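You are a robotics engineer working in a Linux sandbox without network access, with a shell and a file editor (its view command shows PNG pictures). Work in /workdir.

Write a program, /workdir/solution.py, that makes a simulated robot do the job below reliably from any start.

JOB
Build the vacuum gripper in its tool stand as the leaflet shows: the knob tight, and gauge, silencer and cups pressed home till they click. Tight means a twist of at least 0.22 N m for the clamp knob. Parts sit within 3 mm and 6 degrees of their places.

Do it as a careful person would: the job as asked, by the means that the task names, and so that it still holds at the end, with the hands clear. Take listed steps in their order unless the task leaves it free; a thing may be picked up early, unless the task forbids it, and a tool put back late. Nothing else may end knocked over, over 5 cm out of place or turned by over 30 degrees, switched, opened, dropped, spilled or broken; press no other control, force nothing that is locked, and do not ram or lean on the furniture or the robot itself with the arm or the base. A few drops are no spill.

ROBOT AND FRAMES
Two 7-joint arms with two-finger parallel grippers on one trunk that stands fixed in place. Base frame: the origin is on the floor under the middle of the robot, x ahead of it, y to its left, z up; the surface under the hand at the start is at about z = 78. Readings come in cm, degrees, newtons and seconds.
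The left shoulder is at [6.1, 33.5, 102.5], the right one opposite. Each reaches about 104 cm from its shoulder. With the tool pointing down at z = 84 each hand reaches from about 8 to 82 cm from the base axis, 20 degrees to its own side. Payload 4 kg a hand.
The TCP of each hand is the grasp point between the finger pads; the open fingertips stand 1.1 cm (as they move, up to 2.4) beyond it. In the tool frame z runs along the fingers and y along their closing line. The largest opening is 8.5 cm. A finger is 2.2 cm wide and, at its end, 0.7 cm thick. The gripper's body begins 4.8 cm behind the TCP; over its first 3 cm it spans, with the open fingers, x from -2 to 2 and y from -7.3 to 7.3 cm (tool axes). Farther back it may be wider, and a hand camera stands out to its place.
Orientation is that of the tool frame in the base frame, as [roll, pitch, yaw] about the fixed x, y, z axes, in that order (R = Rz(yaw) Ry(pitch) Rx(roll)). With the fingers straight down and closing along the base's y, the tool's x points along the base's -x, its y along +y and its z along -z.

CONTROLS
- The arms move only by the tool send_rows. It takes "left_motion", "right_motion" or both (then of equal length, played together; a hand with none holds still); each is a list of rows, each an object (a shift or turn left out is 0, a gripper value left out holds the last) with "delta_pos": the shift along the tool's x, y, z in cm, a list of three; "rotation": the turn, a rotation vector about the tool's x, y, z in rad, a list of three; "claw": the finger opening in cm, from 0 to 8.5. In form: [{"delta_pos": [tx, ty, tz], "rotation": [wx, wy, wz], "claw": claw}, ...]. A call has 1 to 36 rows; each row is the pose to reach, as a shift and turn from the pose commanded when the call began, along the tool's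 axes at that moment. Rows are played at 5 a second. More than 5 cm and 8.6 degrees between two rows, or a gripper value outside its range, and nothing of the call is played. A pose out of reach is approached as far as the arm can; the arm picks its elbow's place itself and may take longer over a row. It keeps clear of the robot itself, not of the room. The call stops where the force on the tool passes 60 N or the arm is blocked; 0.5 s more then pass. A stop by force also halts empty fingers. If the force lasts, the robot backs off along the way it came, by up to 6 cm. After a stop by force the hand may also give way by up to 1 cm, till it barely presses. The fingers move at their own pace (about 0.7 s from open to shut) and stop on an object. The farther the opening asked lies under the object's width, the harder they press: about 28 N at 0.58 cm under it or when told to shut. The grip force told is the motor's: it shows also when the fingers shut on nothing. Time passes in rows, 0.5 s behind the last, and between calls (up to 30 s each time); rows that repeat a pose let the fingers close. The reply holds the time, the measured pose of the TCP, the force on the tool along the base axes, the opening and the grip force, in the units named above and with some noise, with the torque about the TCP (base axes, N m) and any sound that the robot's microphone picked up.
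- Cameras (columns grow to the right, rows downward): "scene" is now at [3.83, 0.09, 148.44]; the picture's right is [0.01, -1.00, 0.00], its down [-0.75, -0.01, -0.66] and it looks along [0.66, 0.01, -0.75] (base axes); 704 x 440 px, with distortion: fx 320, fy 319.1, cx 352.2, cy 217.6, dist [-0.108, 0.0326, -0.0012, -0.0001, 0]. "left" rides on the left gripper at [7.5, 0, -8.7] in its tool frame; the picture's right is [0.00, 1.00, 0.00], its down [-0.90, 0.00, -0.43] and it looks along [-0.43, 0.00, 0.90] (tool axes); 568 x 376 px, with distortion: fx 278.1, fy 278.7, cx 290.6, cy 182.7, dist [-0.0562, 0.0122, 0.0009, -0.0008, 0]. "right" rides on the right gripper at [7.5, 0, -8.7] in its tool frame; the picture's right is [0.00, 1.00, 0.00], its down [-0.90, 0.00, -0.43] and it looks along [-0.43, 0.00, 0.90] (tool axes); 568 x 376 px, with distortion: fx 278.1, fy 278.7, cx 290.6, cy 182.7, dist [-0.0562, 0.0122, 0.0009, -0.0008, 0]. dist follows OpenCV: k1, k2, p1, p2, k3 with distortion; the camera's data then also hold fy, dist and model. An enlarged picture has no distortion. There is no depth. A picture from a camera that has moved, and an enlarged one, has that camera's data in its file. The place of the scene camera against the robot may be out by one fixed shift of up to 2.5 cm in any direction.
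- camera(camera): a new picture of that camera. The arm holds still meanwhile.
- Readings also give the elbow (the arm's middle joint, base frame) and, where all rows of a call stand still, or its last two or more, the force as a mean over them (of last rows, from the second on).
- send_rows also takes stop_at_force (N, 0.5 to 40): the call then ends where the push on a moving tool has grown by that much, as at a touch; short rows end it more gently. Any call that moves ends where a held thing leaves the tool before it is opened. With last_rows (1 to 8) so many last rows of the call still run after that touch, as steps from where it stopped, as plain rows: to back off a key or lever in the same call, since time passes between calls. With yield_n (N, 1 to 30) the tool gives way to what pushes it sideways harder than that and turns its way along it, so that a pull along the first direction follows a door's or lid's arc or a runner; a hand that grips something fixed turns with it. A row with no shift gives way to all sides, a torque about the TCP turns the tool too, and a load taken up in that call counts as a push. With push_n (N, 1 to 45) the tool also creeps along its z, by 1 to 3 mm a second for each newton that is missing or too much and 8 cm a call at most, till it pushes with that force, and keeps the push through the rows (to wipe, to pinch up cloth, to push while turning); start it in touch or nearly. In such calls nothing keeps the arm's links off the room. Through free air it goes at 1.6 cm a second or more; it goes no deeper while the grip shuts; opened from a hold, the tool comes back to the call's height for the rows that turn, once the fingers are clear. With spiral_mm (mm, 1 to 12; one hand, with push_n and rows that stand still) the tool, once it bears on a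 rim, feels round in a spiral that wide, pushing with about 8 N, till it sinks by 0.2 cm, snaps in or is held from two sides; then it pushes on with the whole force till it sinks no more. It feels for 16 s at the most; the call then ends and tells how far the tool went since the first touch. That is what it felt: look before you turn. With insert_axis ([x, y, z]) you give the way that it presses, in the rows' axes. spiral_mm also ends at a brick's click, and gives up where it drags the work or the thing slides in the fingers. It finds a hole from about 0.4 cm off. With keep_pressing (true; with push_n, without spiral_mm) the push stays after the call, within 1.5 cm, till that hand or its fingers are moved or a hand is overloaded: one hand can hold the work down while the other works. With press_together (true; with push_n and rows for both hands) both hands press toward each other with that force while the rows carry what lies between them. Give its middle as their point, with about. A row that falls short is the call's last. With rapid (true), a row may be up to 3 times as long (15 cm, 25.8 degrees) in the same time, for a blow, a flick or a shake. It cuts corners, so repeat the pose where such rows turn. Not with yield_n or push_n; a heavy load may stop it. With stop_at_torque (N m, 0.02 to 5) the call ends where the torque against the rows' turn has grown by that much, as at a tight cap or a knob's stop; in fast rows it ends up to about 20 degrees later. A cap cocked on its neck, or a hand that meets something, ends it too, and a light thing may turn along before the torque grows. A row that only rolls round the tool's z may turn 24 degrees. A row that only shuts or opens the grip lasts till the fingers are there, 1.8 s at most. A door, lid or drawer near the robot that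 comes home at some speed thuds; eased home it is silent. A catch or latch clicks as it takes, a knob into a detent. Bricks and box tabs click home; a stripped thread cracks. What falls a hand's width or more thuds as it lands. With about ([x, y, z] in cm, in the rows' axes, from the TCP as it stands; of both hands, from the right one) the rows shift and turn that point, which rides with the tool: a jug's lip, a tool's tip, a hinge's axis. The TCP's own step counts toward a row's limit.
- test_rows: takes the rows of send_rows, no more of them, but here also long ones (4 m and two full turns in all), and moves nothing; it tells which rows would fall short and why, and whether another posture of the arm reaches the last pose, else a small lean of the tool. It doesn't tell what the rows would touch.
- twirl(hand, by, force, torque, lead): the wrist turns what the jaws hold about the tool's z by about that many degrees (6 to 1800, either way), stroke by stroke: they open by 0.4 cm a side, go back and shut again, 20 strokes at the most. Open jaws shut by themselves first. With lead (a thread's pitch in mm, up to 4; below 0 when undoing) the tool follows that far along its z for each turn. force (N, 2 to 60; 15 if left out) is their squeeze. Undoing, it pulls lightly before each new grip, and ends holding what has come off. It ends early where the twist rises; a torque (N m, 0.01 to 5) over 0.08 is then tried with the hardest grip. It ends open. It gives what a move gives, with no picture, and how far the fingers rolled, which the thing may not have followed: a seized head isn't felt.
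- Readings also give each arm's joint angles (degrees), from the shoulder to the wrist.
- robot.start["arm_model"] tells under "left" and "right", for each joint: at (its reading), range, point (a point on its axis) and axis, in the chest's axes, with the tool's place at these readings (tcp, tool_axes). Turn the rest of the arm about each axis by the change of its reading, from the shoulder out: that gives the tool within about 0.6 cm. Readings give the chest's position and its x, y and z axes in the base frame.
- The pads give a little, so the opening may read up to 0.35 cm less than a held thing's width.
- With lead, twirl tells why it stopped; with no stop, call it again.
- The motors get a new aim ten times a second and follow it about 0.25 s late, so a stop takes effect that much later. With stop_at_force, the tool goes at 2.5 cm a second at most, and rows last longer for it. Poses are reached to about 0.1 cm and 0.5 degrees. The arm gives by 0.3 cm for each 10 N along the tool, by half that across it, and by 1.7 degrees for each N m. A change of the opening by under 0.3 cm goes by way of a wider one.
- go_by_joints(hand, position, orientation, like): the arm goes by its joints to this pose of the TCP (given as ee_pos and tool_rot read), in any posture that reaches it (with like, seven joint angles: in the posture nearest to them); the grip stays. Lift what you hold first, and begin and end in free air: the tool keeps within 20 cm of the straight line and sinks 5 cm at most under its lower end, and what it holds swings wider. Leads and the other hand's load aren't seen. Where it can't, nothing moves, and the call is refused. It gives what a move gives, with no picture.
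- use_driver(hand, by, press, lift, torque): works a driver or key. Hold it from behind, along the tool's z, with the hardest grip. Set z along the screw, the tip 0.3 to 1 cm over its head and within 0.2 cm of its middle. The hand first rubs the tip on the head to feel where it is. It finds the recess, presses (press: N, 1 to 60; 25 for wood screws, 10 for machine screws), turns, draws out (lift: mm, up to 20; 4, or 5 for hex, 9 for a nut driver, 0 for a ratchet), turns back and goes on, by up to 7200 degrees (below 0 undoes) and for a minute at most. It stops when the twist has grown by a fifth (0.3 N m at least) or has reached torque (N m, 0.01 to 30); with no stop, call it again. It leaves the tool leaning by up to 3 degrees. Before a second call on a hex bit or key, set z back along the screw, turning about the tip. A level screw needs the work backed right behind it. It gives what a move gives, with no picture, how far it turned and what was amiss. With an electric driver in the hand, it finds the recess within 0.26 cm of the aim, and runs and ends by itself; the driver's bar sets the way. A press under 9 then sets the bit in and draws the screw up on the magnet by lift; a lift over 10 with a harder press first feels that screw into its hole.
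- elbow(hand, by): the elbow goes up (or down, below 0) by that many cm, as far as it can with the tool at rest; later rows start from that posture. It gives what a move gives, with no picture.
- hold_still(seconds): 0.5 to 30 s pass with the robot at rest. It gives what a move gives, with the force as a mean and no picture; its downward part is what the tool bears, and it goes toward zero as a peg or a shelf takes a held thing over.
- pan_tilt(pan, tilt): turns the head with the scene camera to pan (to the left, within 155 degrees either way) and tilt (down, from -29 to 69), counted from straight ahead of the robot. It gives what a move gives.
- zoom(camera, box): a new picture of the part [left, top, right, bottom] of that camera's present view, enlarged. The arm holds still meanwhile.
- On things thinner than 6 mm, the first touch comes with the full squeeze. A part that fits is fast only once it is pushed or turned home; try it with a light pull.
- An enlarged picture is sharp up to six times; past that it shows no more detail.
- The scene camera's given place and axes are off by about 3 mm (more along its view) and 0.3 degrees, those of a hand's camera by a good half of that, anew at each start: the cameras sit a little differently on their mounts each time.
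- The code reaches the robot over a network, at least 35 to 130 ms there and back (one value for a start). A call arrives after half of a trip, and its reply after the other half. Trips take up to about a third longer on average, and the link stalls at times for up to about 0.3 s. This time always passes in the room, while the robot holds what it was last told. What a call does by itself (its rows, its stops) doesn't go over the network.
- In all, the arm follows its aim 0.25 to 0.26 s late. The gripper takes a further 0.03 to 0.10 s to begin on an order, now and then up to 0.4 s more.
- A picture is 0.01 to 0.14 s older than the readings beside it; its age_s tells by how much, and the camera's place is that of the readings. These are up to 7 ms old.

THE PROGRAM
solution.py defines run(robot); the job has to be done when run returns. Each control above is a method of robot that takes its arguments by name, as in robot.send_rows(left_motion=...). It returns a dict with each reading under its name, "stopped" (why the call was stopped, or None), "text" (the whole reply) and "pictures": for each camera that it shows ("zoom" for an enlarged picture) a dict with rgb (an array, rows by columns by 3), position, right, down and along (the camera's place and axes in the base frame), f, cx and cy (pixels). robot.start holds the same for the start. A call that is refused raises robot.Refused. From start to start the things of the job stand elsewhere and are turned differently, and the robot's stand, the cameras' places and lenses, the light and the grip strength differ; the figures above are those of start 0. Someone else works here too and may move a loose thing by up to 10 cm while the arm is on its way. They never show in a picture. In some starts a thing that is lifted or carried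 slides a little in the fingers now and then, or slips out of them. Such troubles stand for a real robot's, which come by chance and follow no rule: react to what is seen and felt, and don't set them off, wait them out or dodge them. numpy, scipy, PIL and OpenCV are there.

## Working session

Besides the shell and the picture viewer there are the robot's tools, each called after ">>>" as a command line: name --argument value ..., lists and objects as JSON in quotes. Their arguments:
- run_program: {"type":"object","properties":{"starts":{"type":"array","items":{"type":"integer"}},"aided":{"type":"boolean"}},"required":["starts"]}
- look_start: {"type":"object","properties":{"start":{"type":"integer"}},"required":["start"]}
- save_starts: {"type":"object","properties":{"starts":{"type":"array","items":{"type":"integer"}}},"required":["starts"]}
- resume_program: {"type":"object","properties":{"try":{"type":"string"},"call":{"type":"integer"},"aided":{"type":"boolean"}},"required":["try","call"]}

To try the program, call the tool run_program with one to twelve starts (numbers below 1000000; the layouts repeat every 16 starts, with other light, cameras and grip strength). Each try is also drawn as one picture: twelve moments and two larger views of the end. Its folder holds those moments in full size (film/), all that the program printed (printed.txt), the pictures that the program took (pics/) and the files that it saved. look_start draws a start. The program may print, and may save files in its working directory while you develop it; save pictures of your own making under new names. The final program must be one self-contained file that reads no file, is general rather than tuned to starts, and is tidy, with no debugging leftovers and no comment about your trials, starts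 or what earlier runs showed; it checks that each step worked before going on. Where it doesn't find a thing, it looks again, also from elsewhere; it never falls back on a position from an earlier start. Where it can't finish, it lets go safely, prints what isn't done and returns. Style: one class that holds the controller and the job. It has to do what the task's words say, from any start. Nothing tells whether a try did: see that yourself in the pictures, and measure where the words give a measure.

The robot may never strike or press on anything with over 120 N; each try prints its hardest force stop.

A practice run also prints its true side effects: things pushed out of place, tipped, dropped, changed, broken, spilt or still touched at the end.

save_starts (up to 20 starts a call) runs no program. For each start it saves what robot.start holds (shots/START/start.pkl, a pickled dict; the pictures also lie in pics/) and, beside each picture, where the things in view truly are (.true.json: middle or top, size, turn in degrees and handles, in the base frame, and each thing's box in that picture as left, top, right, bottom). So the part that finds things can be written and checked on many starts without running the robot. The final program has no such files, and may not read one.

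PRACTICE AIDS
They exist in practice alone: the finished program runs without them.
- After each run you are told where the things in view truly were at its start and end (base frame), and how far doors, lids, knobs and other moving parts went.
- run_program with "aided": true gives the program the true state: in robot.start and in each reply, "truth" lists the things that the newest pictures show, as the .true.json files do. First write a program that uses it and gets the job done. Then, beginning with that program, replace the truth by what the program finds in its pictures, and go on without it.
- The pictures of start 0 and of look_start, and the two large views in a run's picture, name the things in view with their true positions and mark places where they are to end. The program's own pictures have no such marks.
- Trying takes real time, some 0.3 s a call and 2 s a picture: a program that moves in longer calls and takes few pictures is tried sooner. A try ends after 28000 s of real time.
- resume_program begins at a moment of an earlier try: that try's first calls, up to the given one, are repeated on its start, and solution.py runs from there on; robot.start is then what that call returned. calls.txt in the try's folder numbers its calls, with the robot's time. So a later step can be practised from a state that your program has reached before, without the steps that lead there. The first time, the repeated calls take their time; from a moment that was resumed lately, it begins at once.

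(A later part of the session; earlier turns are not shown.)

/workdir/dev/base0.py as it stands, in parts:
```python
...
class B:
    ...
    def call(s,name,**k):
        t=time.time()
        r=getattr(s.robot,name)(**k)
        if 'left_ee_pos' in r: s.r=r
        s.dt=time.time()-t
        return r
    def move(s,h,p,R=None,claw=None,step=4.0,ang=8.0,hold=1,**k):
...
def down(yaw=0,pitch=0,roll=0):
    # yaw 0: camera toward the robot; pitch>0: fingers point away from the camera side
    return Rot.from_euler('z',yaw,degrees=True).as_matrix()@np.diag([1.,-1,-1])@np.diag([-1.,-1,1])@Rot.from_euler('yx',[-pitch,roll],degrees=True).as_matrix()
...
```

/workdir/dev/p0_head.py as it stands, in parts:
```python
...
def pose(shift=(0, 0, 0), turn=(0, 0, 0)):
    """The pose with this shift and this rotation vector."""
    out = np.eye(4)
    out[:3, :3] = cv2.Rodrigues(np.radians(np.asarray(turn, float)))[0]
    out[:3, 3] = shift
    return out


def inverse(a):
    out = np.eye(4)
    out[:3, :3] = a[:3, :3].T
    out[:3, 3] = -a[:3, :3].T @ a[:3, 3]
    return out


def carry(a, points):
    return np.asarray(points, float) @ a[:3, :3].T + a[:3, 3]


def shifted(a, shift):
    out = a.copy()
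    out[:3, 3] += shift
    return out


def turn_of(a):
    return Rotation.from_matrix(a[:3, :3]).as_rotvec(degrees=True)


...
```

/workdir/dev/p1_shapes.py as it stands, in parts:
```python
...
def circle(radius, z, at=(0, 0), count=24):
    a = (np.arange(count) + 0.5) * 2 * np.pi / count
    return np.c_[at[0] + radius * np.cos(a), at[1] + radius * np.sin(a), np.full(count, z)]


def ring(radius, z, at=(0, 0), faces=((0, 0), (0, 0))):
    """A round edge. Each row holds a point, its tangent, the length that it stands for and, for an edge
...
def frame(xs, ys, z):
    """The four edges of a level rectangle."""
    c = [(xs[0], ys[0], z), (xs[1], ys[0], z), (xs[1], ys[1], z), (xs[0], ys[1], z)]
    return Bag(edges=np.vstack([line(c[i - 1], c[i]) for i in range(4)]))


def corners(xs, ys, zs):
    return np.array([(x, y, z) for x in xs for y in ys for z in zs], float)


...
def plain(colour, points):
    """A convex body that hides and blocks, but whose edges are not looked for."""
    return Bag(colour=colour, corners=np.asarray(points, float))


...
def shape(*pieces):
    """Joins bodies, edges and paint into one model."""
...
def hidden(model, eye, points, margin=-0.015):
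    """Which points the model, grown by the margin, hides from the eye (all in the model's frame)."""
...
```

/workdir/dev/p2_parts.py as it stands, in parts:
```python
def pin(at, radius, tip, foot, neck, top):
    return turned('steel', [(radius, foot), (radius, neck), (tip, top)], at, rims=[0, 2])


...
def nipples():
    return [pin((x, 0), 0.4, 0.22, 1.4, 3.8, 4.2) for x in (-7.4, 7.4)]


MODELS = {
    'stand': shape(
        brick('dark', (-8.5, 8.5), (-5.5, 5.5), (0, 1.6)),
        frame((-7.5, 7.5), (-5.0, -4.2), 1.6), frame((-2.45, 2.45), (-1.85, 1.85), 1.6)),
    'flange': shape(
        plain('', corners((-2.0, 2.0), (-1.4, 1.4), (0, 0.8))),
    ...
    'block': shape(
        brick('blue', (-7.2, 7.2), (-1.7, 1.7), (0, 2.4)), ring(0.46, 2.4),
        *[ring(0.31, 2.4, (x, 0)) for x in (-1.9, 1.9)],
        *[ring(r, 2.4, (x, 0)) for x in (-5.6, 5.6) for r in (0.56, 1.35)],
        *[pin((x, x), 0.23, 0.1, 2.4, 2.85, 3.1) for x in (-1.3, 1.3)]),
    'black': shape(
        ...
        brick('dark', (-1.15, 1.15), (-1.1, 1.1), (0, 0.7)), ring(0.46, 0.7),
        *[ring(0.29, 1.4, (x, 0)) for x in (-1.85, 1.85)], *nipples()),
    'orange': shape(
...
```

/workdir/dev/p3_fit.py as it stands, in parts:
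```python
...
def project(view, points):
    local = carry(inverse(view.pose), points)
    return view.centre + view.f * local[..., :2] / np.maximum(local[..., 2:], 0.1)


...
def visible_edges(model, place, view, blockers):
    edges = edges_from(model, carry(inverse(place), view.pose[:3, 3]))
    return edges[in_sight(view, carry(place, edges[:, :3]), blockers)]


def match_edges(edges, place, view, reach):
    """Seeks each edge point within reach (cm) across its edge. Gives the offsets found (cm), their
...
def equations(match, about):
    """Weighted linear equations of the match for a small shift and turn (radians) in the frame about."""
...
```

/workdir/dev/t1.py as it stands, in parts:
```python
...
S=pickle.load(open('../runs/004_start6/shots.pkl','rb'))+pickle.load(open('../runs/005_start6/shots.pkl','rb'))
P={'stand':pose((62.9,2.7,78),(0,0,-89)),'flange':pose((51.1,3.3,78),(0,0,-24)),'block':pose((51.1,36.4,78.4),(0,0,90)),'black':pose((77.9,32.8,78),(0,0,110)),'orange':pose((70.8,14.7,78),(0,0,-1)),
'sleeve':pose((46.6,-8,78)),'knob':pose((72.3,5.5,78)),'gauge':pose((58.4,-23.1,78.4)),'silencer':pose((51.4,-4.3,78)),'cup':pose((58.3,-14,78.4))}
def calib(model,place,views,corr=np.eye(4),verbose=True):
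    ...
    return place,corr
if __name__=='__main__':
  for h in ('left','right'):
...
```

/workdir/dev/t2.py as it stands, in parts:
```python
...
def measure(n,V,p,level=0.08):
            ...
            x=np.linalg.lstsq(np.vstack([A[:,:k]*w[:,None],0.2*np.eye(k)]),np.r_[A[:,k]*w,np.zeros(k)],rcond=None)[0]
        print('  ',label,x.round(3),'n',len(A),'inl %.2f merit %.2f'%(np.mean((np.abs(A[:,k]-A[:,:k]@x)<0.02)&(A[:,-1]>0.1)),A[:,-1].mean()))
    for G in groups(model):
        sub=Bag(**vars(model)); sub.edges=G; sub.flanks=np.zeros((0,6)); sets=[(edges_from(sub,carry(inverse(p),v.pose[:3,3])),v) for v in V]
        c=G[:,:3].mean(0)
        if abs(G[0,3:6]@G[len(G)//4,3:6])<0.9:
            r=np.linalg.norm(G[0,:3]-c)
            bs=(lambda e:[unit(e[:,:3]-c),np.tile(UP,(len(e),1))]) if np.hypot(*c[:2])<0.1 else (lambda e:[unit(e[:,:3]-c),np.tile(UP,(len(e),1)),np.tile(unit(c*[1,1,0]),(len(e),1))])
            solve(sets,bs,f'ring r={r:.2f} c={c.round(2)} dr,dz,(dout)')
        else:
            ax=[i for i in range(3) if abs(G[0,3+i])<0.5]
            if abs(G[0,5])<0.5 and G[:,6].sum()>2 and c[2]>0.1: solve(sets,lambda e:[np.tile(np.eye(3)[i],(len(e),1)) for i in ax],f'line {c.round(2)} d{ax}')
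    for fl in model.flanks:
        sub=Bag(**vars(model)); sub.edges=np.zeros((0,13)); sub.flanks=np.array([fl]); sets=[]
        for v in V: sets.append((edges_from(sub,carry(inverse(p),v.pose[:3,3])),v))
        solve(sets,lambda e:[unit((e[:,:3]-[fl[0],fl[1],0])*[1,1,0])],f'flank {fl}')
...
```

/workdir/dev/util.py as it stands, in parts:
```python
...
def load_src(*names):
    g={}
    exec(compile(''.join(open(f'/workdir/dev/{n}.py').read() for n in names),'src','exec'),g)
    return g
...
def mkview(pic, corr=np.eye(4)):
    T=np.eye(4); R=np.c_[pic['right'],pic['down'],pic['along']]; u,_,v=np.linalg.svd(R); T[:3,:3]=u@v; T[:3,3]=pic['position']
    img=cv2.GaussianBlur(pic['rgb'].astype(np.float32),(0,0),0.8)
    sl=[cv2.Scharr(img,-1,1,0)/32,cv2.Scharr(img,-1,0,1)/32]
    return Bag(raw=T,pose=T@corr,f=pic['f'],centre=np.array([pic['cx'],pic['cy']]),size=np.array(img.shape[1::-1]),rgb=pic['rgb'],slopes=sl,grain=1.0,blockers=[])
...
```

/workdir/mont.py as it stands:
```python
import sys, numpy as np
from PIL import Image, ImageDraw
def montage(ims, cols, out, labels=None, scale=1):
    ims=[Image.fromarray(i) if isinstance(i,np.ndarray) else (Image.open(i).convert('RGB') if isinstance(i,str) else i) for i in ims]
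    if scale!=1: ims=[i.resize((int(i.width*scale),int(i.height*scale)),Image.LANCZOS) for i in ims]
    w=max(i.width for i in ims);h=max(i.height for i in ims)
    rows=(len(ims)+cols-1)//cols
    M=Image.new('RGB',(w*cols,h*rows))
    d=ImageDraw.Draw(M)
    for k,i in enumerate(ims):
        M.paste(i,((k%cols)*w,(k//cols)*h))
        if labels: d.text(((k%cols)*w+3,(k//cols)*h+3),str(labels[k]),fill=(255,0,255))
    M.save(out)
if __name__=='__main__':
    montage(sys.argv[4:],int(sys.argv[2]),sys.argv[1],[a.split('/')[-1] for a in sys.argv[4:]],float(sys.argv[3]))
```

View /workdir/pics/m.png

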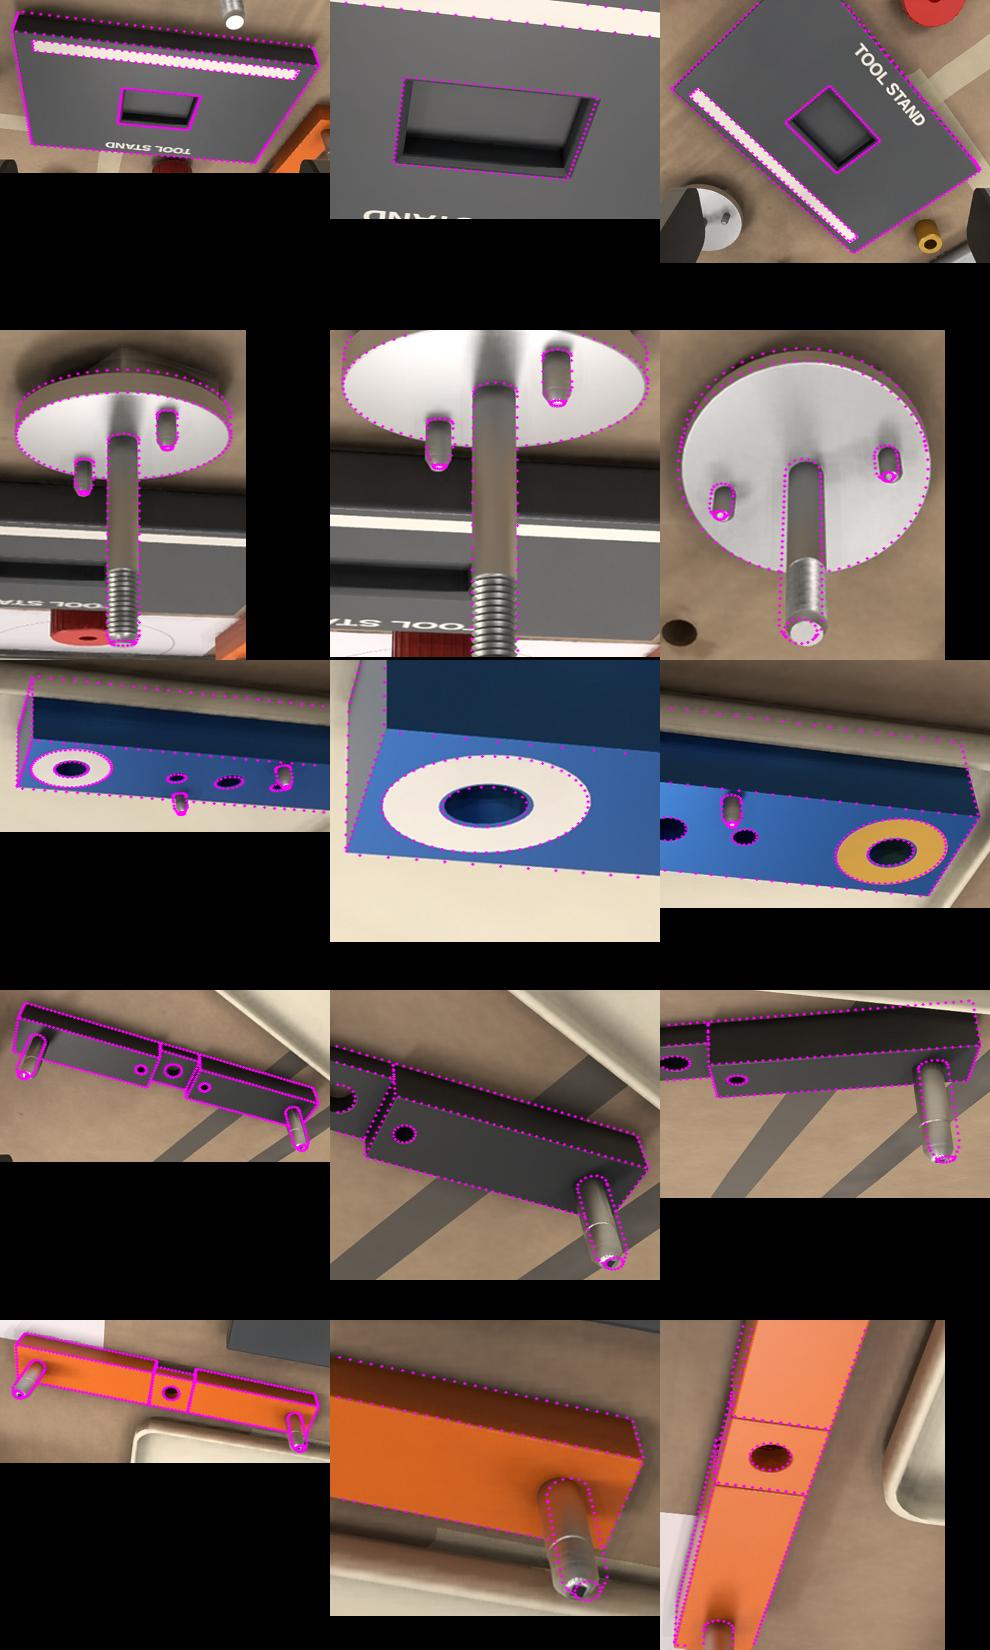

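```bash
cd /workdir/dev; python3 - <<'EOF'
s=open('p2_parts.py').read()
s=s.replace("pin((x, 0), 0.4, 0.22, 1.4, 3.8, 4.2) for x in (-7.4, 7.4)","pin((x, 0), 0.42, 0.22, 1.4, 3.8, 4.2) for x in (-7.2, 7.2)")
s=s.replace("ring(0.29, 1.4, (x, 0)) for x in (-1.85, 1.85)","ring(0.28, 1.4, (x, 0)) for x in (-1.81, 1.81)")
s=s.replace("pin((x, x), 0.23, 0.1, 2.4, 2.85, 3.1) for x in (-1.3, 1.3)","pin((x, x), 0.22, 0.09, 2.4, 2.82, 3.08) for x in (-1.28, 1.28)")
s=s.replace("for r in (0.56, 1.35)","for r in (0.58, 1.36)").replace("ring(0.31, 2.4","ring(0.3, 2.4").replace("ring(0.46, 2.4)","ring(0.455, 2.4)")
s=s.replace("frame((-2.45, 2.45), (-1.85, 1.85), 1.6)","frame((-2.43, 2.43), (-1.82, 1.82), 1.6)")
s+='''def fingertip(width):
    """How far the fingertips stand beyond the TCP at this opening."""
    return np.sqrt(5.715 ** 2 - (width / 2 - 0.55) ** 2) - 3.26


def hand_model(width):
    """The fingers, gripper body, wrist and camera in the tool frame."""
    inner, tip = width / 2, fingertip(width)
    pieces = []
    for side in (-1, 1):
        pad = corners((-1.12, 1.12), (inner, inner + 0.75), (tip - 3.8, tip))
        back = np.vstack([corners((-0.85, 0.85), (inner + 0.7, inner + 0.9), (tip - 1.0,)),
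                          corners((-0.85, 0.85), (inner + 0.7, inner + 1.5), (tip - 3.8, tip - 2.0))])
        links = np.vstack([corners((-1.95, 1.95), (inner + 0.1, inner + 1.4), (tip - 3.9,)),
                           corners((-1.4, 1.4), (inner + 3.1,), (tip - 5.0,)),
                           corners((-1.95, 1.95), (0.5, 6.3 + 0.12 * width), (-7.8,))])
        pieces += [plain('', p * [1, side, 1]) for p in (pad, back, links)]
    return shape(*pieces, plain('', corners((-2.0, 2.0), (-4.3, 4.3), (-8.0, -4.8))),
                 plain('', np.vstack([circle(3.9, -7.8, count=12), circle(4.8, -14, count=12), circle(4.8, -32, count=12)])))


'''
open('p2_parts.py','w').write(s)
EOF
python3 t2.py black orange | sed 's/dr,dz,(dout)//; s/  */ /g' | grep  '7\.2\|^[bo]'
cat > t3.py <<'EOF'
from t1 import *
V=[mkview(s['pic']) for s in S[34:] if s['name']=='stand' and s['hand']=='left']
c=calib(MODELS['stand'],P['stand'],V,verbose=False)[1]
ims=[]
for s in [s for s in S if s['name']=='fingers'][::2]:
    v=mkview(s['pic'],c); r=s['r']
    T=np.eye(4); T[:3,:3]=Rotation.from_euler('xyz',r['left_tool_rot'],degrees=True).as_matrix(); T[:3,3]=r['left_ee_pos']
    M=inverse(T)@v.raw; print(M[:3,3].round(3), turn_of(M).round(2))
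    m=hand_model(r['left_width'])
    yy,xx=np.mgrid[0:377,0:568]; d=np.c_[(xx.ravel()-v.centre[0])/v.f,(yy.ravel()-v.centre[1])/v.f,np.ones(xx.size)]*40
    M=inverse(T)@v.pose
    hid=np.concatenate([hidden(m,M[:3,3],carry(M,x),0.0) for x in np.array_split(d,20)]).reshape(377,568).astype(np.uint8)
    im=np.clip((v.rgb/255.)**0.6*255,0,255).astype(np.uint8); cv2.drawContours(im,cv2.findContours(hid,cv2.RETR_LIST,cv2.CHAIN_APPROX_NONE)[0],-1,(255,0,255),1)
    ims.append(im[150:])
sv=[s['pic']['rgb'] for s in S if s['name']=='survey']
montage(ims,2,'../pics/m.png')
montage([sv[0],sv[1],sv[6],sv[7]],2,'../pics/m1.png')
EOF
python3 t3.py; ls ../runs/005_start6/pics | grep -c png
```

```text
black 4 [ 0.036 -0.072 0.063] [-0.01 0.09 0.01] 0.85
 ring r=0.22 c=[-7.2 -0. 4.2] [-0.008 -0.043 0.049] n 32 inl 0.62 merit 0.66
 ring r=0.42 c=[7.2 0. 1.4] [-0.032 0.034 -0.003] n 36 inl 0.53 merit 0.46
 ring r=0.22 c=[ 7.2 -0. 4.2] [ 0.004 -0.014 -0.007] n 64 inl 0.47 merit 0.70
 flank [-7.2 0. 0.42 1.4 0.42 3.8 ] [-0.044] n 48 inl 0.50 merit 0.67
 flank [7.2 0. 0.42 1.4 0.42 3.8 ] [-0.008] n 96 inl 0.55 merit 0.58
orange 6 [ 0.024 -0.059 0.051] [ 0. -0.07 -0.26] 0.83
 ring r=0.42 c=[-7.2 0. 1.4] [0.003 0.044 0.008] n 36 inl 0.81 merit 0.73
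 ring r=0.22 c=[-7.2 -0. 4.2] [-0.007 -0.052 0.018] n 64 inl 0.50 merit 0.74
 ring r=0.42 c=[7.2 0. 1.4] [-0.018 0.035 0.084] n 37 inl 0.73 merit 0.66
 ring r=0.22 c=[ 7.2 -0. 4.2] [-0.028 -0.033 0.08 ] n 48 inl 0.54 merit 0.67
 flank [-7.2 0. 0.42 1.4 0.42 3.8 ] [-0.] n 96 inl 0.44 merit 0.58
 flank [7.2 0. 0.42 1.4 0.42 3.8 ] [-0.016] n 78 inl 0.28 merit 0.65
[ 7.45  -0.151 -8.814] [-19.94 -19.89  88.45]
[ 7.459 -0.12  -8.811] [-19.98 -19.98  88.47]
[ 7.45  -0.125 -8.811] [-19.94 -19.94  88.43]
[ 7.476 -0.124 -8.854] [-19.89 -19.95  88.39]
68
```

View /workdir/pics/m.png

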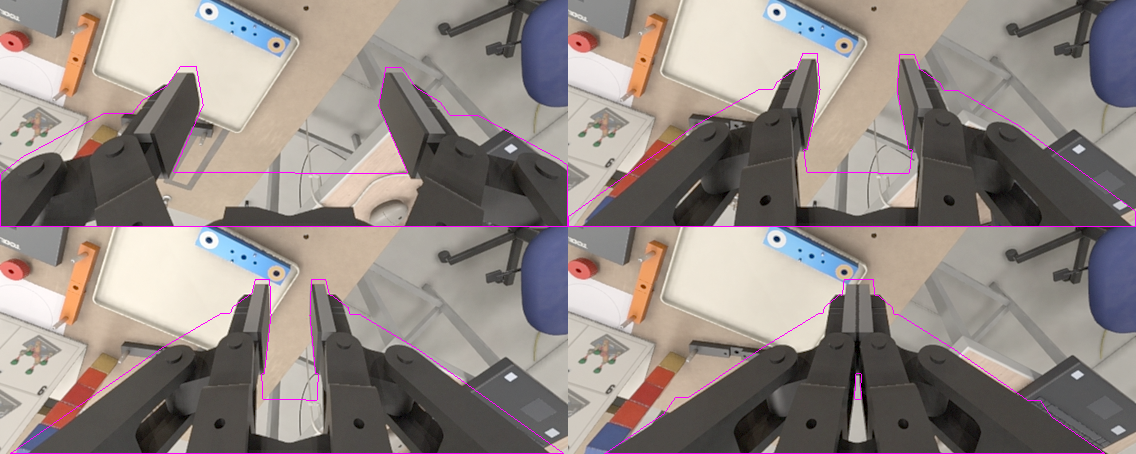

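View /workdir/pics/m1.png

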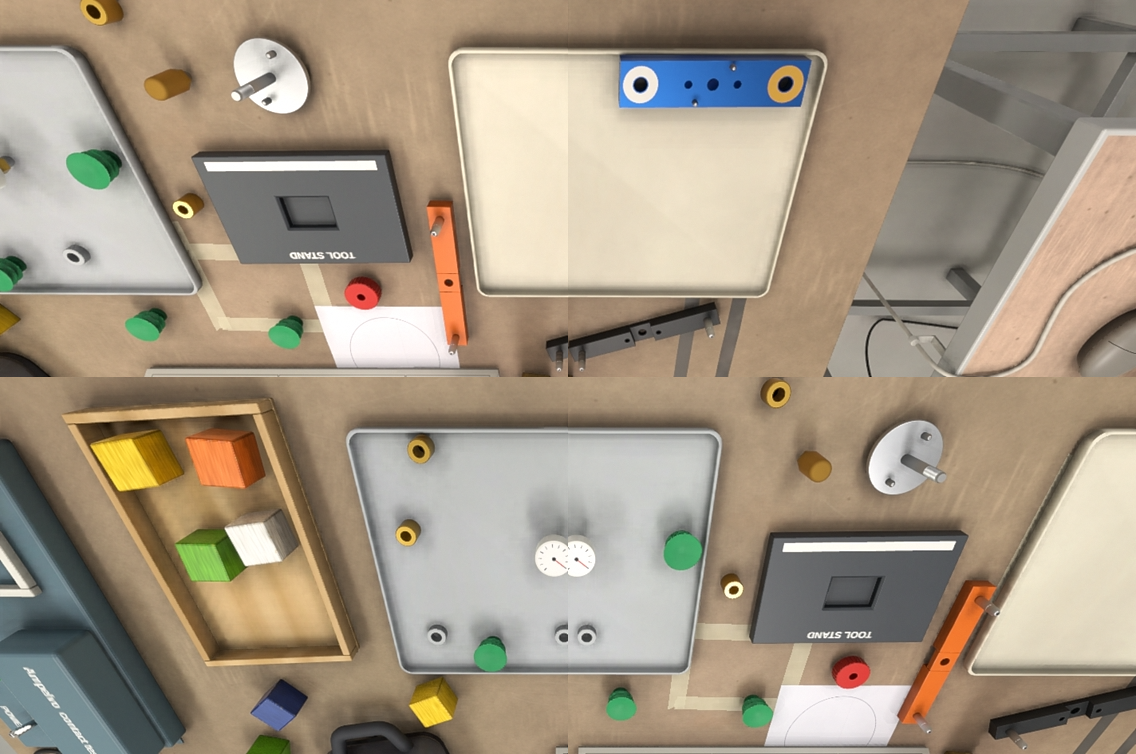

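```bash
cd /workdir/dev; cat > t4.py <<'EOF'
from util import *
g=load_src('p0_head'); globals().update(g)
ims=[]
for s in range(10):
    st=pickle.load(open(f'../shots/{s}/start.pkl','rb'))
    o=[]
    for h in ('left','right'):
        v=mkview(st['pictures'][h])
        T=np.eye(4); T[:3,:3]=Rotation.from_euler('xyz',st[h+'_tool_rot'],degrees=True).as_matrix(); T[:3,3]=st[h+'_ee_pos']
        M=inverse(T)@v.raw; N=pose(turn=(0,-25.5,0))@pose(turn=(0,0,90))
        o+= [M[:3,3].round(2), turn_of(inverse(N)@M).round(2), st[h+'_width'],st['pictures'][h]['f']]
    print(s,*o)
    im=st['pictures']['left']['rgb']; ims.append(np.hstack([im[215:255,165:205],im[215:255,375:415]]))
montage(ims,5,'../pics/m.png',scale=3)
EOF
python3 t4.py
```

```text
0 [ 7.63 -0.12 -8.82] [-0.01  0.01  0.04] 8.5 278.1 [ 7.38  0.01 -8.63] [0.01 0.02 0.  ] 8.54 278.1
1 [ 7.63  0.02 -8.77] [0.02 0.03 0.04] 8.52 278.1 [ 7.44 -0.08 -8.64] [0.06 0.03 0.06] 8.5 278.1
2 [ 7.44 -0.11 -8.8 ] [ 0.   -0.03  0.03] 8.55 278.1 [ 7.5   0.09 -8.61] [-0.02 -0.    0.01] 8.51 278.1
3 [ 7.61 -0.01 -8.78] [ 0.02 -0.01  0.  ] 8.5 278.1 [ 7.48 -0.03 -8.63] [ 0.01 -0.03  0.03] 8.52 278.1
4 [ 7.54  0.12 -8.8 ] [-0.02 -0.03 -0.03] 8.51 278.1 [ 7.57 -0.06 -8.63] [-0.05 -0.02 -0.02] 8.54 278.1
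5 [ 7.38 -0.03 -8.81] [ 0.02 -0.02 -0.02] 8.48 278.1 [ 7.54  0.07 -8.64] [0.08 0.01 0.02] 8.55 278.1
6 [ 7.39 -0.11 -8.83] [ 0.05 -0.04 -0.01] 8.52 278.1 [ 7.51  0.09 -8.65] [ 0.08 -0.09  0.02] 8.5 278.1
7 [ 7.42  0.1  -8.82] [ 0.03  0.02 -0.15] 8.55 278.1 [ 7.58 -0.02 -8.67] [ 0.01  0.04 -0.12] 8.52 278.1
8 [ 7.4  -0.09 -8.81] [ 0.   -0.   -0.12] 8.52 278.1 [ 7.49  0.09 -8.61] [ 0.08 -0.04 -0.09] 8.51 278.1
9 [ 7.42 -0.04 -8.82] [ 0.04 -0.06  0.06] 8.52 278.1 [ 7.51  0.06 -8.65] [ 0.04 -0.03  0.05] 8.53 278.1
```

View /workdir/pics/m.png

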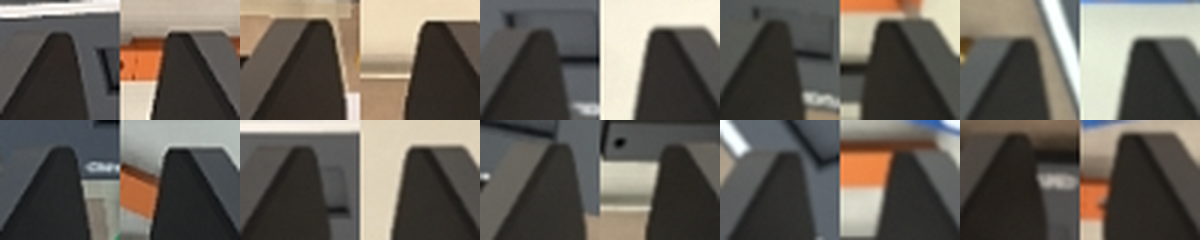

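```bash
cd /workdir/dev; cat > t4.py <<'EOF'
from t1 import *
for s in S[34:]:
    if s['name'] not in ('stand','flange','black','block','cup'): continue
    v=mkview(s['pic']); st=s['r']; h=s['hand']
    T=np.eye(4); T[:3,:3]=Rotation.from_euler('xyz',st[h+'_tool_rot'],degrees=True).as_matrix(); T[:3,3]=st[h+'_ee_pos']
    M=inverse(T)@v.raw; N=pose(turn=(0,-25.5,0))@pose(turn=(0,0,90))
    d=M[:3,3]-[7.5,0,-8.7]
    print(h,s['name'],st[h+'_tool_rot'],'tool',d.round(2),'world',(T[:3,:3]@d).round(2), turn_of(inverse(N)@M).round(2), st[h+'_joint angles'][6])
EOF
python3 t4.py
```

```text
left stand [179.9, 10.0, 180.0] tool [-0.11 -0.1  -0.06] world [ 0.1  -0.1   0.07] [0.04 0.01 0.01] 118.8
left stand [-179.9, -15.1, -130.3] tool [ 0.03 -0.12 -0.09] world [ 0.09 -0.09  0.1 ] [ 0.03 -0.05  0.05] 95.9
left flange [179.8, -5.0, -129.7] tool [ 0.02 -0.13 -0.1 ] world [ 0.09 -0.1   0.1 ] [0.04 0.07 0.  ] 76.7
left stand [180.0, 0.0, -70.0] tool [ 0.15 -0.09 -0.12] world [ 0.13 -0.11  0.12] [0.02 0.02 0.1 ] 32.3
left flange [-179.9, 10.0, -69.9] tool [ 0.11 -0.08 -0.13] world [ 0.12 -0.1   0.1 ] [0.01 0.04 0.05] 20.0
left stand [179.4, 12.6, -37.8] tool [ 0.12  0.02 -0.13] world [ 0.1  -0.1   0.11] [ 0.   -0.01  0.03] 6.5
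left stand [179.9, -0.1, 49.9] tool [-0.02  0.12 -0.11] world [ 0.08 -0.1   0.11] [-0.02 -0.01  0.  ] -78.9
left flange [-179.8, 9.8, 50.0] tool [-0.    0.15 -0.1 ] world [ 0.12 -0.09  0.09] [-0.08 -0.04  0.03] -78.4
left black [179.8, 15.0, -140.3] tool [-0.05 -0.12 -0.11] world [ 0.09 -0.08  0.12] [ 0.09 -0.01  0.02] 112.3
left black [179.8, 15.0, -140.3] tool [-0.05 -0.12 -0.11] world [ 0.09 -0.08  0.12] [ 0.08 -0.01  0.03] 112.3
left black [-179.9, 39.9, -169.5] tool [-0.11 -0.11 -0.01] world [ 0.1  -0.09  0.08] [ 0.02 -0.03 -0.05] 71.2
left black [-179.9, 39.9, -169.5] tool [-0.11 -0.11 -0.01] world [ 0.1  -0.09  0.08] [ 0.02 -0.02 -0.05] 71.2
left block [-179.8, 15.0, -80.5] tool [ 0.1  -0.1  -0.16] world [ 0.12 -0.12  0.13] [0.   0.03 0.04] 50.2
left block [-179.8, 15.0, -80.5] tool [ 0.1  -0.1  -0.16] world [ 0.12 -0.12  0.13] [-0.    0.02  0.04] 50.2
left block [-180.0, 0.1, -139.7] tool [-0.02 -0.13 -0.12] world [ 0.1  -0.09  0.12] [ 0.05 -0.03  0.01] 118.4
left block [-180.0, 0.1, -139.7] tool [-0.02 -0.13 -0.12] world [ 0.1  -0.09  0.12] [ 0.05 -0.03  0.  ] 118.4
left block [-179.9, 24.8, -170.1] tool [-0.11 -0.07 -0.07] world [ 0.08 -0.06  0.11] [ 0.08 -0.    0.  ] 120.1
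left block [-179.9, 24.8, -170.1] tool [-0.11 -0.07 -0.07] world [ 0.08 -0.06  0.11] [ 0.08 -0.   -0.  ] 120.1
right stand [179.8, 9.8, 179.9] tool [0.02 0.07 0.08] world [-0.01  0.07 -0.09] [ 0.05 -0.06 -0.03] 119.2
right stand [179.9, -14.8, 130.1] tool [0.02 0.08 0.09] world [ 0.03  0.08 -0.08] [ 0.03 -0.07 -0.04] 94.6
right stand [-179.9, 0.2, 70.2] tool [ 0.09 -0.04  0.08] world [-0.01  0.1  -0.08] [-0.03 -0.05  0.06] 32.6
right stand [-179.3, 1.4, 62.2] tool [ 0.11 -0.03  0.04] world [ 0.02  0.11 -0.04] [ 0.01 -0.03 -0.04] 28.8
right stand [-180.0, 0.1, -49.7] tool [-0.06 -0.05  0.03] world [-0.    0.08 -0.03] [0.03 0.03 0.06] -82.8
right cup [180.0, 20.1, 90.1] tool [ 0.1  -0.02  0.03] world [-0.02  0.09 -0.06] [ 0.02 -0.05 -0.03] 37.9
```

```bash
cd /workdir/dev; cat > t5.py <<'EOF'
from t1 import *
MOUNT=pose((7.5,0,-8.7),(0,-25.5,0))@pose(turn=(0,0,90))
def mk(s,mode):
    v=mkview(s['pic']); st=s['r']; h=s['hand']
    T=np.eye(4); T[:3,:3]=Rotation.from_euler('xyz',st[h+'_tool_rot'],degrees=True).as_matrix(); T[:3,3]=st[h+'_ee_pos']
    if mode==1: v.raw=T@MOUNT
    if mode==2: v.raw=shifted(v.raw,-np.array({'left':(0.1,-0.095,0.105),'right':(0,0.088,-0.06)}[h]))
    v.pose=v.raw; v.name=s['name'].split('_')[0]; v.tool=T
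    return v
def bundle(V,names,levels=(0.5,0.3,0.15,0.08,0.05,0.04)):
    PP={n:P[n].copy() for n in names}; corr=np.eye(4); k=len(names)
    for level in levels:
        for v in V: v.pose=v.raw@corr
        E=[(n,v,visible_edges(MODELS[n],PP[n],v,[])) for v in V for n in names if n==v.name or (v.name=='survey' and n=='stand')]
        for _ in range(3):
            A=[];B=[]
            for n,v,e in E:
                if len(e)<20: continue
                v.pose=v.raw@corr
                m=match_edges(e,PP[n],v,level); a,b=equations(m,PP[n]); c,_=equations(m,v.pose)
                r=np.zeros((len(a),6*k+6)); i=names.index(n); r[:,6*i:6*i+6]=a; r[:,-6:]=-c; A.append(r);B.append(b)
            st=1/np.r_[np.tile(np.r_[5,5,1,np.radians([.01,.01,20])],k),.2,.2,.2,np.radians([.2,.2,.2])]
            A.append(np.diag(st)); B.append(st*np.r_[np.zeros(6*k),-corr[:3,3],-np.radians(turn_of(corr))])
            x=np.linalg.lstsq(np.vstack(A),np.concatenate(B),rcond=None)[0].reshape(-1,6)
            for n,d in zip(names,x): PP[n]=PP[n]@pose(d[:3],np.degrees(d[3:]))
            corr=corr@pose(x[-1,:3],np.degrees(x[-1,3:]))
    print('mount',(MOUNT@corr)[:3,3].round(3),turn_of(corr).round(3), 'tcp in cam',inverse(MOUNT@corr)[:3,3].round(3))
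    for n in names: print('  ',n,(PP[n][:3,3]-P[n][:3,3]).round(3),turn_of(inverse(P[n])@PP[n]).round(2))
    return PP,corr
if __name__=='__main__':
  for mode in (2,):
    V=[mk(s,mode) for s in S if s['hand']=='left']
    PP,c=bundle([v for v in V[-60:] if v.name in('stand','survey')][6:],['stand'])
    PP,c=bundle(V,['stand','flange','block','orange','black','knob'])
    for v in V:
        v.pose=v.raw@c
        if v.name in ('stand','flange','block','orange'):
            q,sc=fit(MODELS[v.name],PP[v.name],[v],[1,1,1e-3,1e-3,1e-3,5],reach=0.12)
            print('  ',v.name,(q[:3,3]-PP[v.name][:3,3]).round(3),turn_of(inverse(PP[v.name])@q)[2].round(2),round(sc,2),v.tool[:3,2].round(2),v.tool[:3,0].round(2))
    V=[mk(s,mode) for s in S if s['hand']=='right']
    PP,c=bundle(V,['stand','cup','gauge','sleeve'])
EOF
python3 t5.py
```

```text
mount [ 7.561  0.073 -8.76 ] [-0.169 -0.051  0.096] tcp in cam [-0.058  3.02  11.17 ]
   stand [-0.025  0.009 -0.009] [-0.1   0.02 -0.29]
mount [ 7.536e+00  5.000e-03 -8.771e+00] [-0.095  0.029  0.047] tcp in cam [-8.0000e-03  3.0070e+00  1.1166e+01]
   stand [-0.017 -0.013 -0.041] [-0.22  0.05 -0.17]
   flange [ 0.009  0.024 -0.057] [-0.03  0.03 -0.42]
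   block [ 0.03   0.001 -0.033] [-0.02 -0.14  0.47]
   orange [-0.055  0.018 -0.075] [-0.02 -0.02 -0.5 ]
   black [-0.05   0.    -0.057] [ 0.   -0.01 -0.31]
   knob [-0.036  0.014 -0.009] [-0.    0.    8.97]
   flange [ 0.022 -0.012 -0.   ] -0.19 0.76 [ 0.69  0.13 -0.71] [-0.7  -0.12 -0.7 ]
   flange [ 0.017 -0.008 -0.   ] -0.13 0.81 [ 0.69  0.13 -0.71] [-0.7  -0.12 -0.7 ]
   flange [-0.004  0.003 -0.   ] -0.14 0.84 [ 0.17  0.03 -0.99] [-0.97 -0.18 -0.17]
   flange [-0.01   0.006 -0.   ] -0.2 0.64 [ 0.17  0.03 -0.99] [-0.97 -0.18 -0.17]
   flange [-0.001  0.012 -0.   ] -0.09 1.0 [-0.34 -0.06 -0.94] [-0.93 -0.16  0.34]
   flange [-0.004  0.015 -0.   ] -0.11 0.88 [-0.34 -0.06 -0.94] [-0.93 -0.16  0.34]
   stand [ 0.006  0.016 -0.   ] 0.09 0.95 [ 0.42  0.07 -0.9 ] [-0.89 -0.15 -0.43]
   stand [ 0.015 -0.037 -0.   ] 0.03 0.91 [ 0.42  0.07 -0.9 ] [-0.89 -0.15 -0.43]
   stand [-0.015  0.005  0.   ] -0.01 0.85 [ 0.17  0.03 -0.98] [-0.97 -0.17 -0.18]
   stand [ 0.002 -0.055 -0.   ] -0.01 0.8 [ 0.17  0.03 -0.98] [-0.97 -0.17 -0.18]
   stand [-0.003  0.006  0.   ] -0.08 0.86 [-0.24 -0.04 -0.97] [-0.96 -0.17  0.24]
   stand [ 0.045 -0.053 -0.   ] -0.03 0.77 [-0.24 -0.04 -0.97] [-0.96 -0.17  0.24]
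   block [-0.061 -0.009 -0.   ] 0.19 0.86 [ 0.61  0.1  -0.79] [-0.78 -0.14 -0.61]
   block [-0.029 -0.002 -0.   ] 0.02 0.97 [ 0.61  0.1  -0.79] [-0.78 -0.14 -0.61]
   block [-0.    -0.005  0.   ] 0.05 0.81 [ 0.17  0.03 -0.99] [-0.97 -0.18 -0.17]
   block [0.007 0.004 0.   ] 0.04 0.88 [ 0.17  0.03 -0.99] [-0.97 -0.18 -0.17]
   block [ 0.012 -0.011  0.   ] -0.06 0.93 [-0.34 -0.05 -0.94] [-0.93 -0.17  0.34]
   block [-0.002  0.001  0.   ] -0.11 1.0 [-0.34 -0.05 -0.94] [-0.93 -0.17  0.34]
   stand [ 0.004  0.014 -0.   ] -0.01 0.84 [ 0.17  0.   -0.98] [-0.98  0.   -0.17]
   stand [0.002 0.005 0.   ] -0.03 0.89 [-0.17 -0.2  -0.97] [-0.62 -0.74  0.26]
   flange [ 0.004 -0.004 -0.   ] -0.32 0.95 [-0.06 -0.06 -1.  ] [-0.64 -0.77  0.09]
   stand [ 0.015 -0.014 -0.   ] -0.08 0.93 [-0. -0. -1.] [ 0.34 -0.94  0.  ]
   flange [-0.007  0.02  -0.   ] 0.28 0.87 [-0.06  0.16 -0.98] [ 0.34 -0.92 -0.17]
   stand [ 0.009 -0.027 -0.   ] -0.12 0.94 [-0.18  0.13 -0.98] [ 0.77 -0.6  -0.22]
   stand [-0.043  0.01   0.   ] -0.11 0.98 [ 0.  0. -1.] [0.64 0.76 0.  ]
   flange [-0.018 -0.038  0.   ] -0.37 0.98 [-0.11 -0.13 -0.99] [ 0.63  0.75 -0.17]
   orange [ 0.005  0.001 -0.   ] -0.02 0.83 [-0.04  0.2  -0.98] [ 0.21 -0.96 -0.21]
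   orange [-0.002  0.016 -0.   ] 0.07 0.94 [-0.04  0.2  -0.98] [ 0.21 -0.96 -0.21]
   orange [-0.012 -0.016 -0.   ] 0.01 0.89 [ 0.  0. -1.] [-0.77 -0.64 -0.  ]
   orange [ 0.004  0.013 -0.   ] 0.02 0.96 [ 0.  0. -1.] [-0.77 -0.64 -0.  ]
   orange [-0.018 -0.008 -0.   ] -0.07 0.82 [ 0.41  0.07 -0.91] [-0.89 -0.16 -0.42]
   orange [ 0.     0.006 -0.   ] 0.01 0.84 [ 0.41  0.07 -0.91] [-0.89 -0.16 -0.42]
   block [ 0.009 -0.012 -0.   ] -0.02 0.89 [-0.04  0.26 -0.97] [ 0.16 -0.95 -0.26]
   block [-0.001  0.004  0.   ] -0.02 0.94 [-0.04  0.26 -0.97] [ 0.16 -0.95 -0.26]
   block [-0.007 -0.024 -0.   ] -0.01 0.85 [ 0.  0. -1.] [-0.76 -0.65 -0.  ]
   block [-0.012 -0.001  0.   ] -0.04 0.73 [ 0.  0. -1.] [-0.76 -0.65 -0.  ]
   block [-0.012 -0.002  0.   ] 0.16 0.86 [ 0.41  0.07 -0.91] [-0.89 -0.16 -0.42]
   block [-0.005  0.03   0.   ] 0.09 0.91 [ 0.41  0.07 -0.91] [-0.89 -0.16 -0.42]
mount [ 7.567  0.171 -8.916] [-0.123 -0.001 -0.246] tcp in cam [-0.183  2.966 11.312]
   stand [-0.012  0.002 -0.09 ] [-0.06 -0.08 -0.05]
   cup [-0.033 -0.021 -0.053] [-0.01  0.   -0.58]
   gauge [-0.03  -0.041 -0.064] [-0.01  0.   -8.9 ]
   sleeve [-0.046 -0.001 -0.059] [-0.    0.    1.71]
```

```bash
cd /workdir/dev
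python3 - <<'EOF'
s=open('p2_parts.py').read()
a=s.index('def fingertip')
s=s[:a]+'''def fingertip(width):
    """How far the fingertips stand beyond the TCP at this opening."""
    return np.sqrt(5.715 ** 2 - (width / 2 - 0.55) ** 2) - 3.28


def hand_model(width, with_camera=True):
    """The fingers, gripper body, wrist and camera in the tool frame."""
    inner, tip = width / 2, fingertip(width)
    pad = corners((-1.12, 1.12), (inner, inner + 0.75), (tip - 3.8, tip))
    back = np.vstack([corners((-0.75, 0.75), (inner + 0.7, inner + 1.3), (tip - 0.55,)),
                      corners((-0.75, 0.75), (inner + 0.7, inner + 1.6), (tip - 3.8,))])
    links = np.vstack([corners((-1.4, 1.4), (inner + 0.1, inner + 1.6), (tip - 3.9,)),
                       corners((-1.4, 1.4), (inner + 3.2,), (tip - 4.6,)),
                       corners((-1.95, 1.95), (0.5, 5.8 + 0.18 * width), (-6.5, -10.0))])
    bodies = [p * [1, side, 1] for p in (pad, back, links) for side in (-1, 1)]
    bodies.append(corners((-2.0, 2.0), (-3.0, 3.0), (-10.0, -4.8)))
    if with_camera:
        bodies += [np.vstack([circle(3.9, -10.5, count=12), circle(4.8, -14, count=12), circle(4.8, -33, count=12)]),
                   carry(MOUNT, corners((-2.2, 2.2), (-2.2, 2.2), (-3.2, 0.2))),
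                   corners((2.0, 7.4), (-4.8, 4.8), (-17.5, -12.0))]
    return shape(*[plain('', b) for b in bodies])


'''
s="MOUNT = pose((7.5, 0, -8.7), (0, -25.5, 0)) @ pose(turn=(0, 0, 90))\n\n\n"+s
open('p2_parts.py','w').write(s)
EOF
cat > t3.py <<'EOF'
from t1 import *
import json
from PIL import Image
ims=[]
F=[s for s in S if s['name']=='fingers']
Z=[f for f in sorted(glob.glob('../runs/005_start6/pics/*zoom.json')) if json.load(open(f))['position'][2]>140]
def draw(v,T,w,cam):
    m=hand_model(w,cam); H,W=v.rgb.shape[:2]
    im=np.clip((v.rgb/255.)**0.6*255,0,255).astype(np.uint8)
    if cam:
        n=0
        for k in [8]*2+[8]*2+[14]*2+[8,36,8,8]:
            px=project(v,carry(T,m.corners[n:n+k])); n+=k
            cv2.polylines(im,[cv2.convexHull(px.round().astype(np.int32))],True,(255,0,255),1)
    return im
for s,z in list(zip(F,Z))[::5]:
    r=s['r']; T=np.eye(4); T[:3,:3]=Rotation.from_euler('xyz',r['left_tool_rot'],degrees=True).as_matrix(); T[:3,3]=r['left_ee_pos']
    pic=json.load(open(z)); pic['rgb']=np.array(Image.open(z.replace('json','png')).convert('RGB'))
    ims.append(draw(mkview(pic),T,r['left_width'],True)[:300,:350])
for k in (0,7,13):
    st=pickle.load(open(f'../shots/{k}/start.pkl','rb')); pic=dict(st['pictures']['scene'])
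    K=np.array([[pic['f'],0,pic['cx']],[0,pic['fy'],pic['cy']],[0,0,1]]); K2=np.array([[pic['f']*3,0,pic['cx']*3],[0,pic['f']*3,pic['cy']*3],[0,0,1]])
    mx,my=cv2.initUndistortRectifyMap(K,pic['dist'],None,K2,(704*3,440*3),cv2.CV_32FC1)
    pic.update(rgb=cv2.remap(pic['rgb'],mx,my,cv2.INTER_CUBIC),f=pic['f']*3,cx=pic['cx']*3,cy=pic['cy']*3)
    h='right' if k==0 else 'left'
    T=np.eye(4); T[:3,:3]=Rotation.from_euler('xyz',st[h+'_tool_rot'],degrees=True).as_matrix(); T[:3,3]=st[h+'_ee_pos']
    v=mkview(pic); c=project(v,T[:3,3]).astype(int)
    ims.append(draw(v,T,8.5,True)[c[1]-300:c[1]+80,c[0]-170:c[0]+230])
montage(ims,3,'../pics/m.png')
EOF
python3 t3.py
```

```text
(no output)
```

View /workdir/pics/m.png

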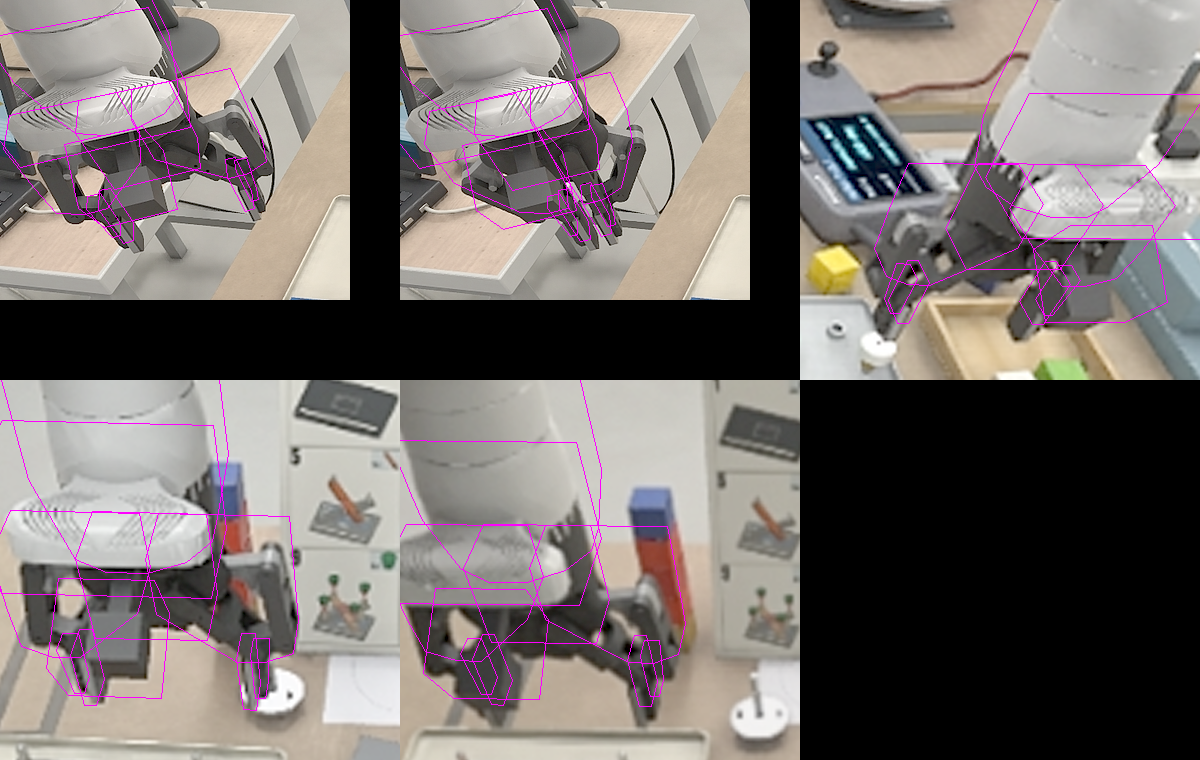

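```bash
cd /workdir; cat > dev/e4.py <<'EOF'
def run(robot):
    b=B(robot); h='left'
    b.move(h,[40,15,88],down(60),claw=0,hold=3)
    def show(t): print(t,b.r['clock'],b.r[h+'_ee_pos'],b.r[h+'_tool_rot'],b.r[h+'_contact_force'],b.r.get(h+'_mean force'),b.r['stopped'],b.r[h+'_joint angles'][2])
    def rows(L,t,**k):
        b.call('send_rows',left_motion=[dict(delta_pos=list(d)) for d in L],**k); show(t)
    for i in range(3): rows([(0,0,0)],'zero')
    b.call('hold_still',seconds=1); show('hold')
    for i in range(4): rows([(0.05,0,0)],'x.05')
    for i in range(3): rows([(-0.2,0,0)]*2,'x-.2')
    for i in range(4): rows([(0,0,1.0)],'z+1')
    for i in range(2):
        rows([(0,0,-4.0)],'z-4'); rows([(0,0,4.0)],'z+4')
    rows([(0,0,.5*i) for i in range(1,11)],'touch',stop_at_force=4); print(b.r['text'][:300])
    rows([(0,0,0)]*3,'zero')
    rows([(0,0,-1)],'up1')
    rows([(0,0,.1*i) for i in range(1,21)],'touch slow',stop_at_force=4)
    rows([(0,0,0)]*3,'zero')
    rows([(0,0,0)]*8,'push15',push_n=15); print(b.r['text'][:200])
    rows([(0,0,0)]*3,'zero')
    rows([(0,0,-1)],'up1')
    rows([(0,0,0)]*8,'push15 from air',push_n=15)
    rows([(0,0,-1)],'up1')
    rows([(0,0,0)]*3,'spiral',push_n=15,spiral_mm=2); print(b.r['text'][:400])
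    rows([(0,0,-1)],'up1')
EOF
cat dev/base0.py dev/e4.py > solution.py
```

```text
(no output)
```

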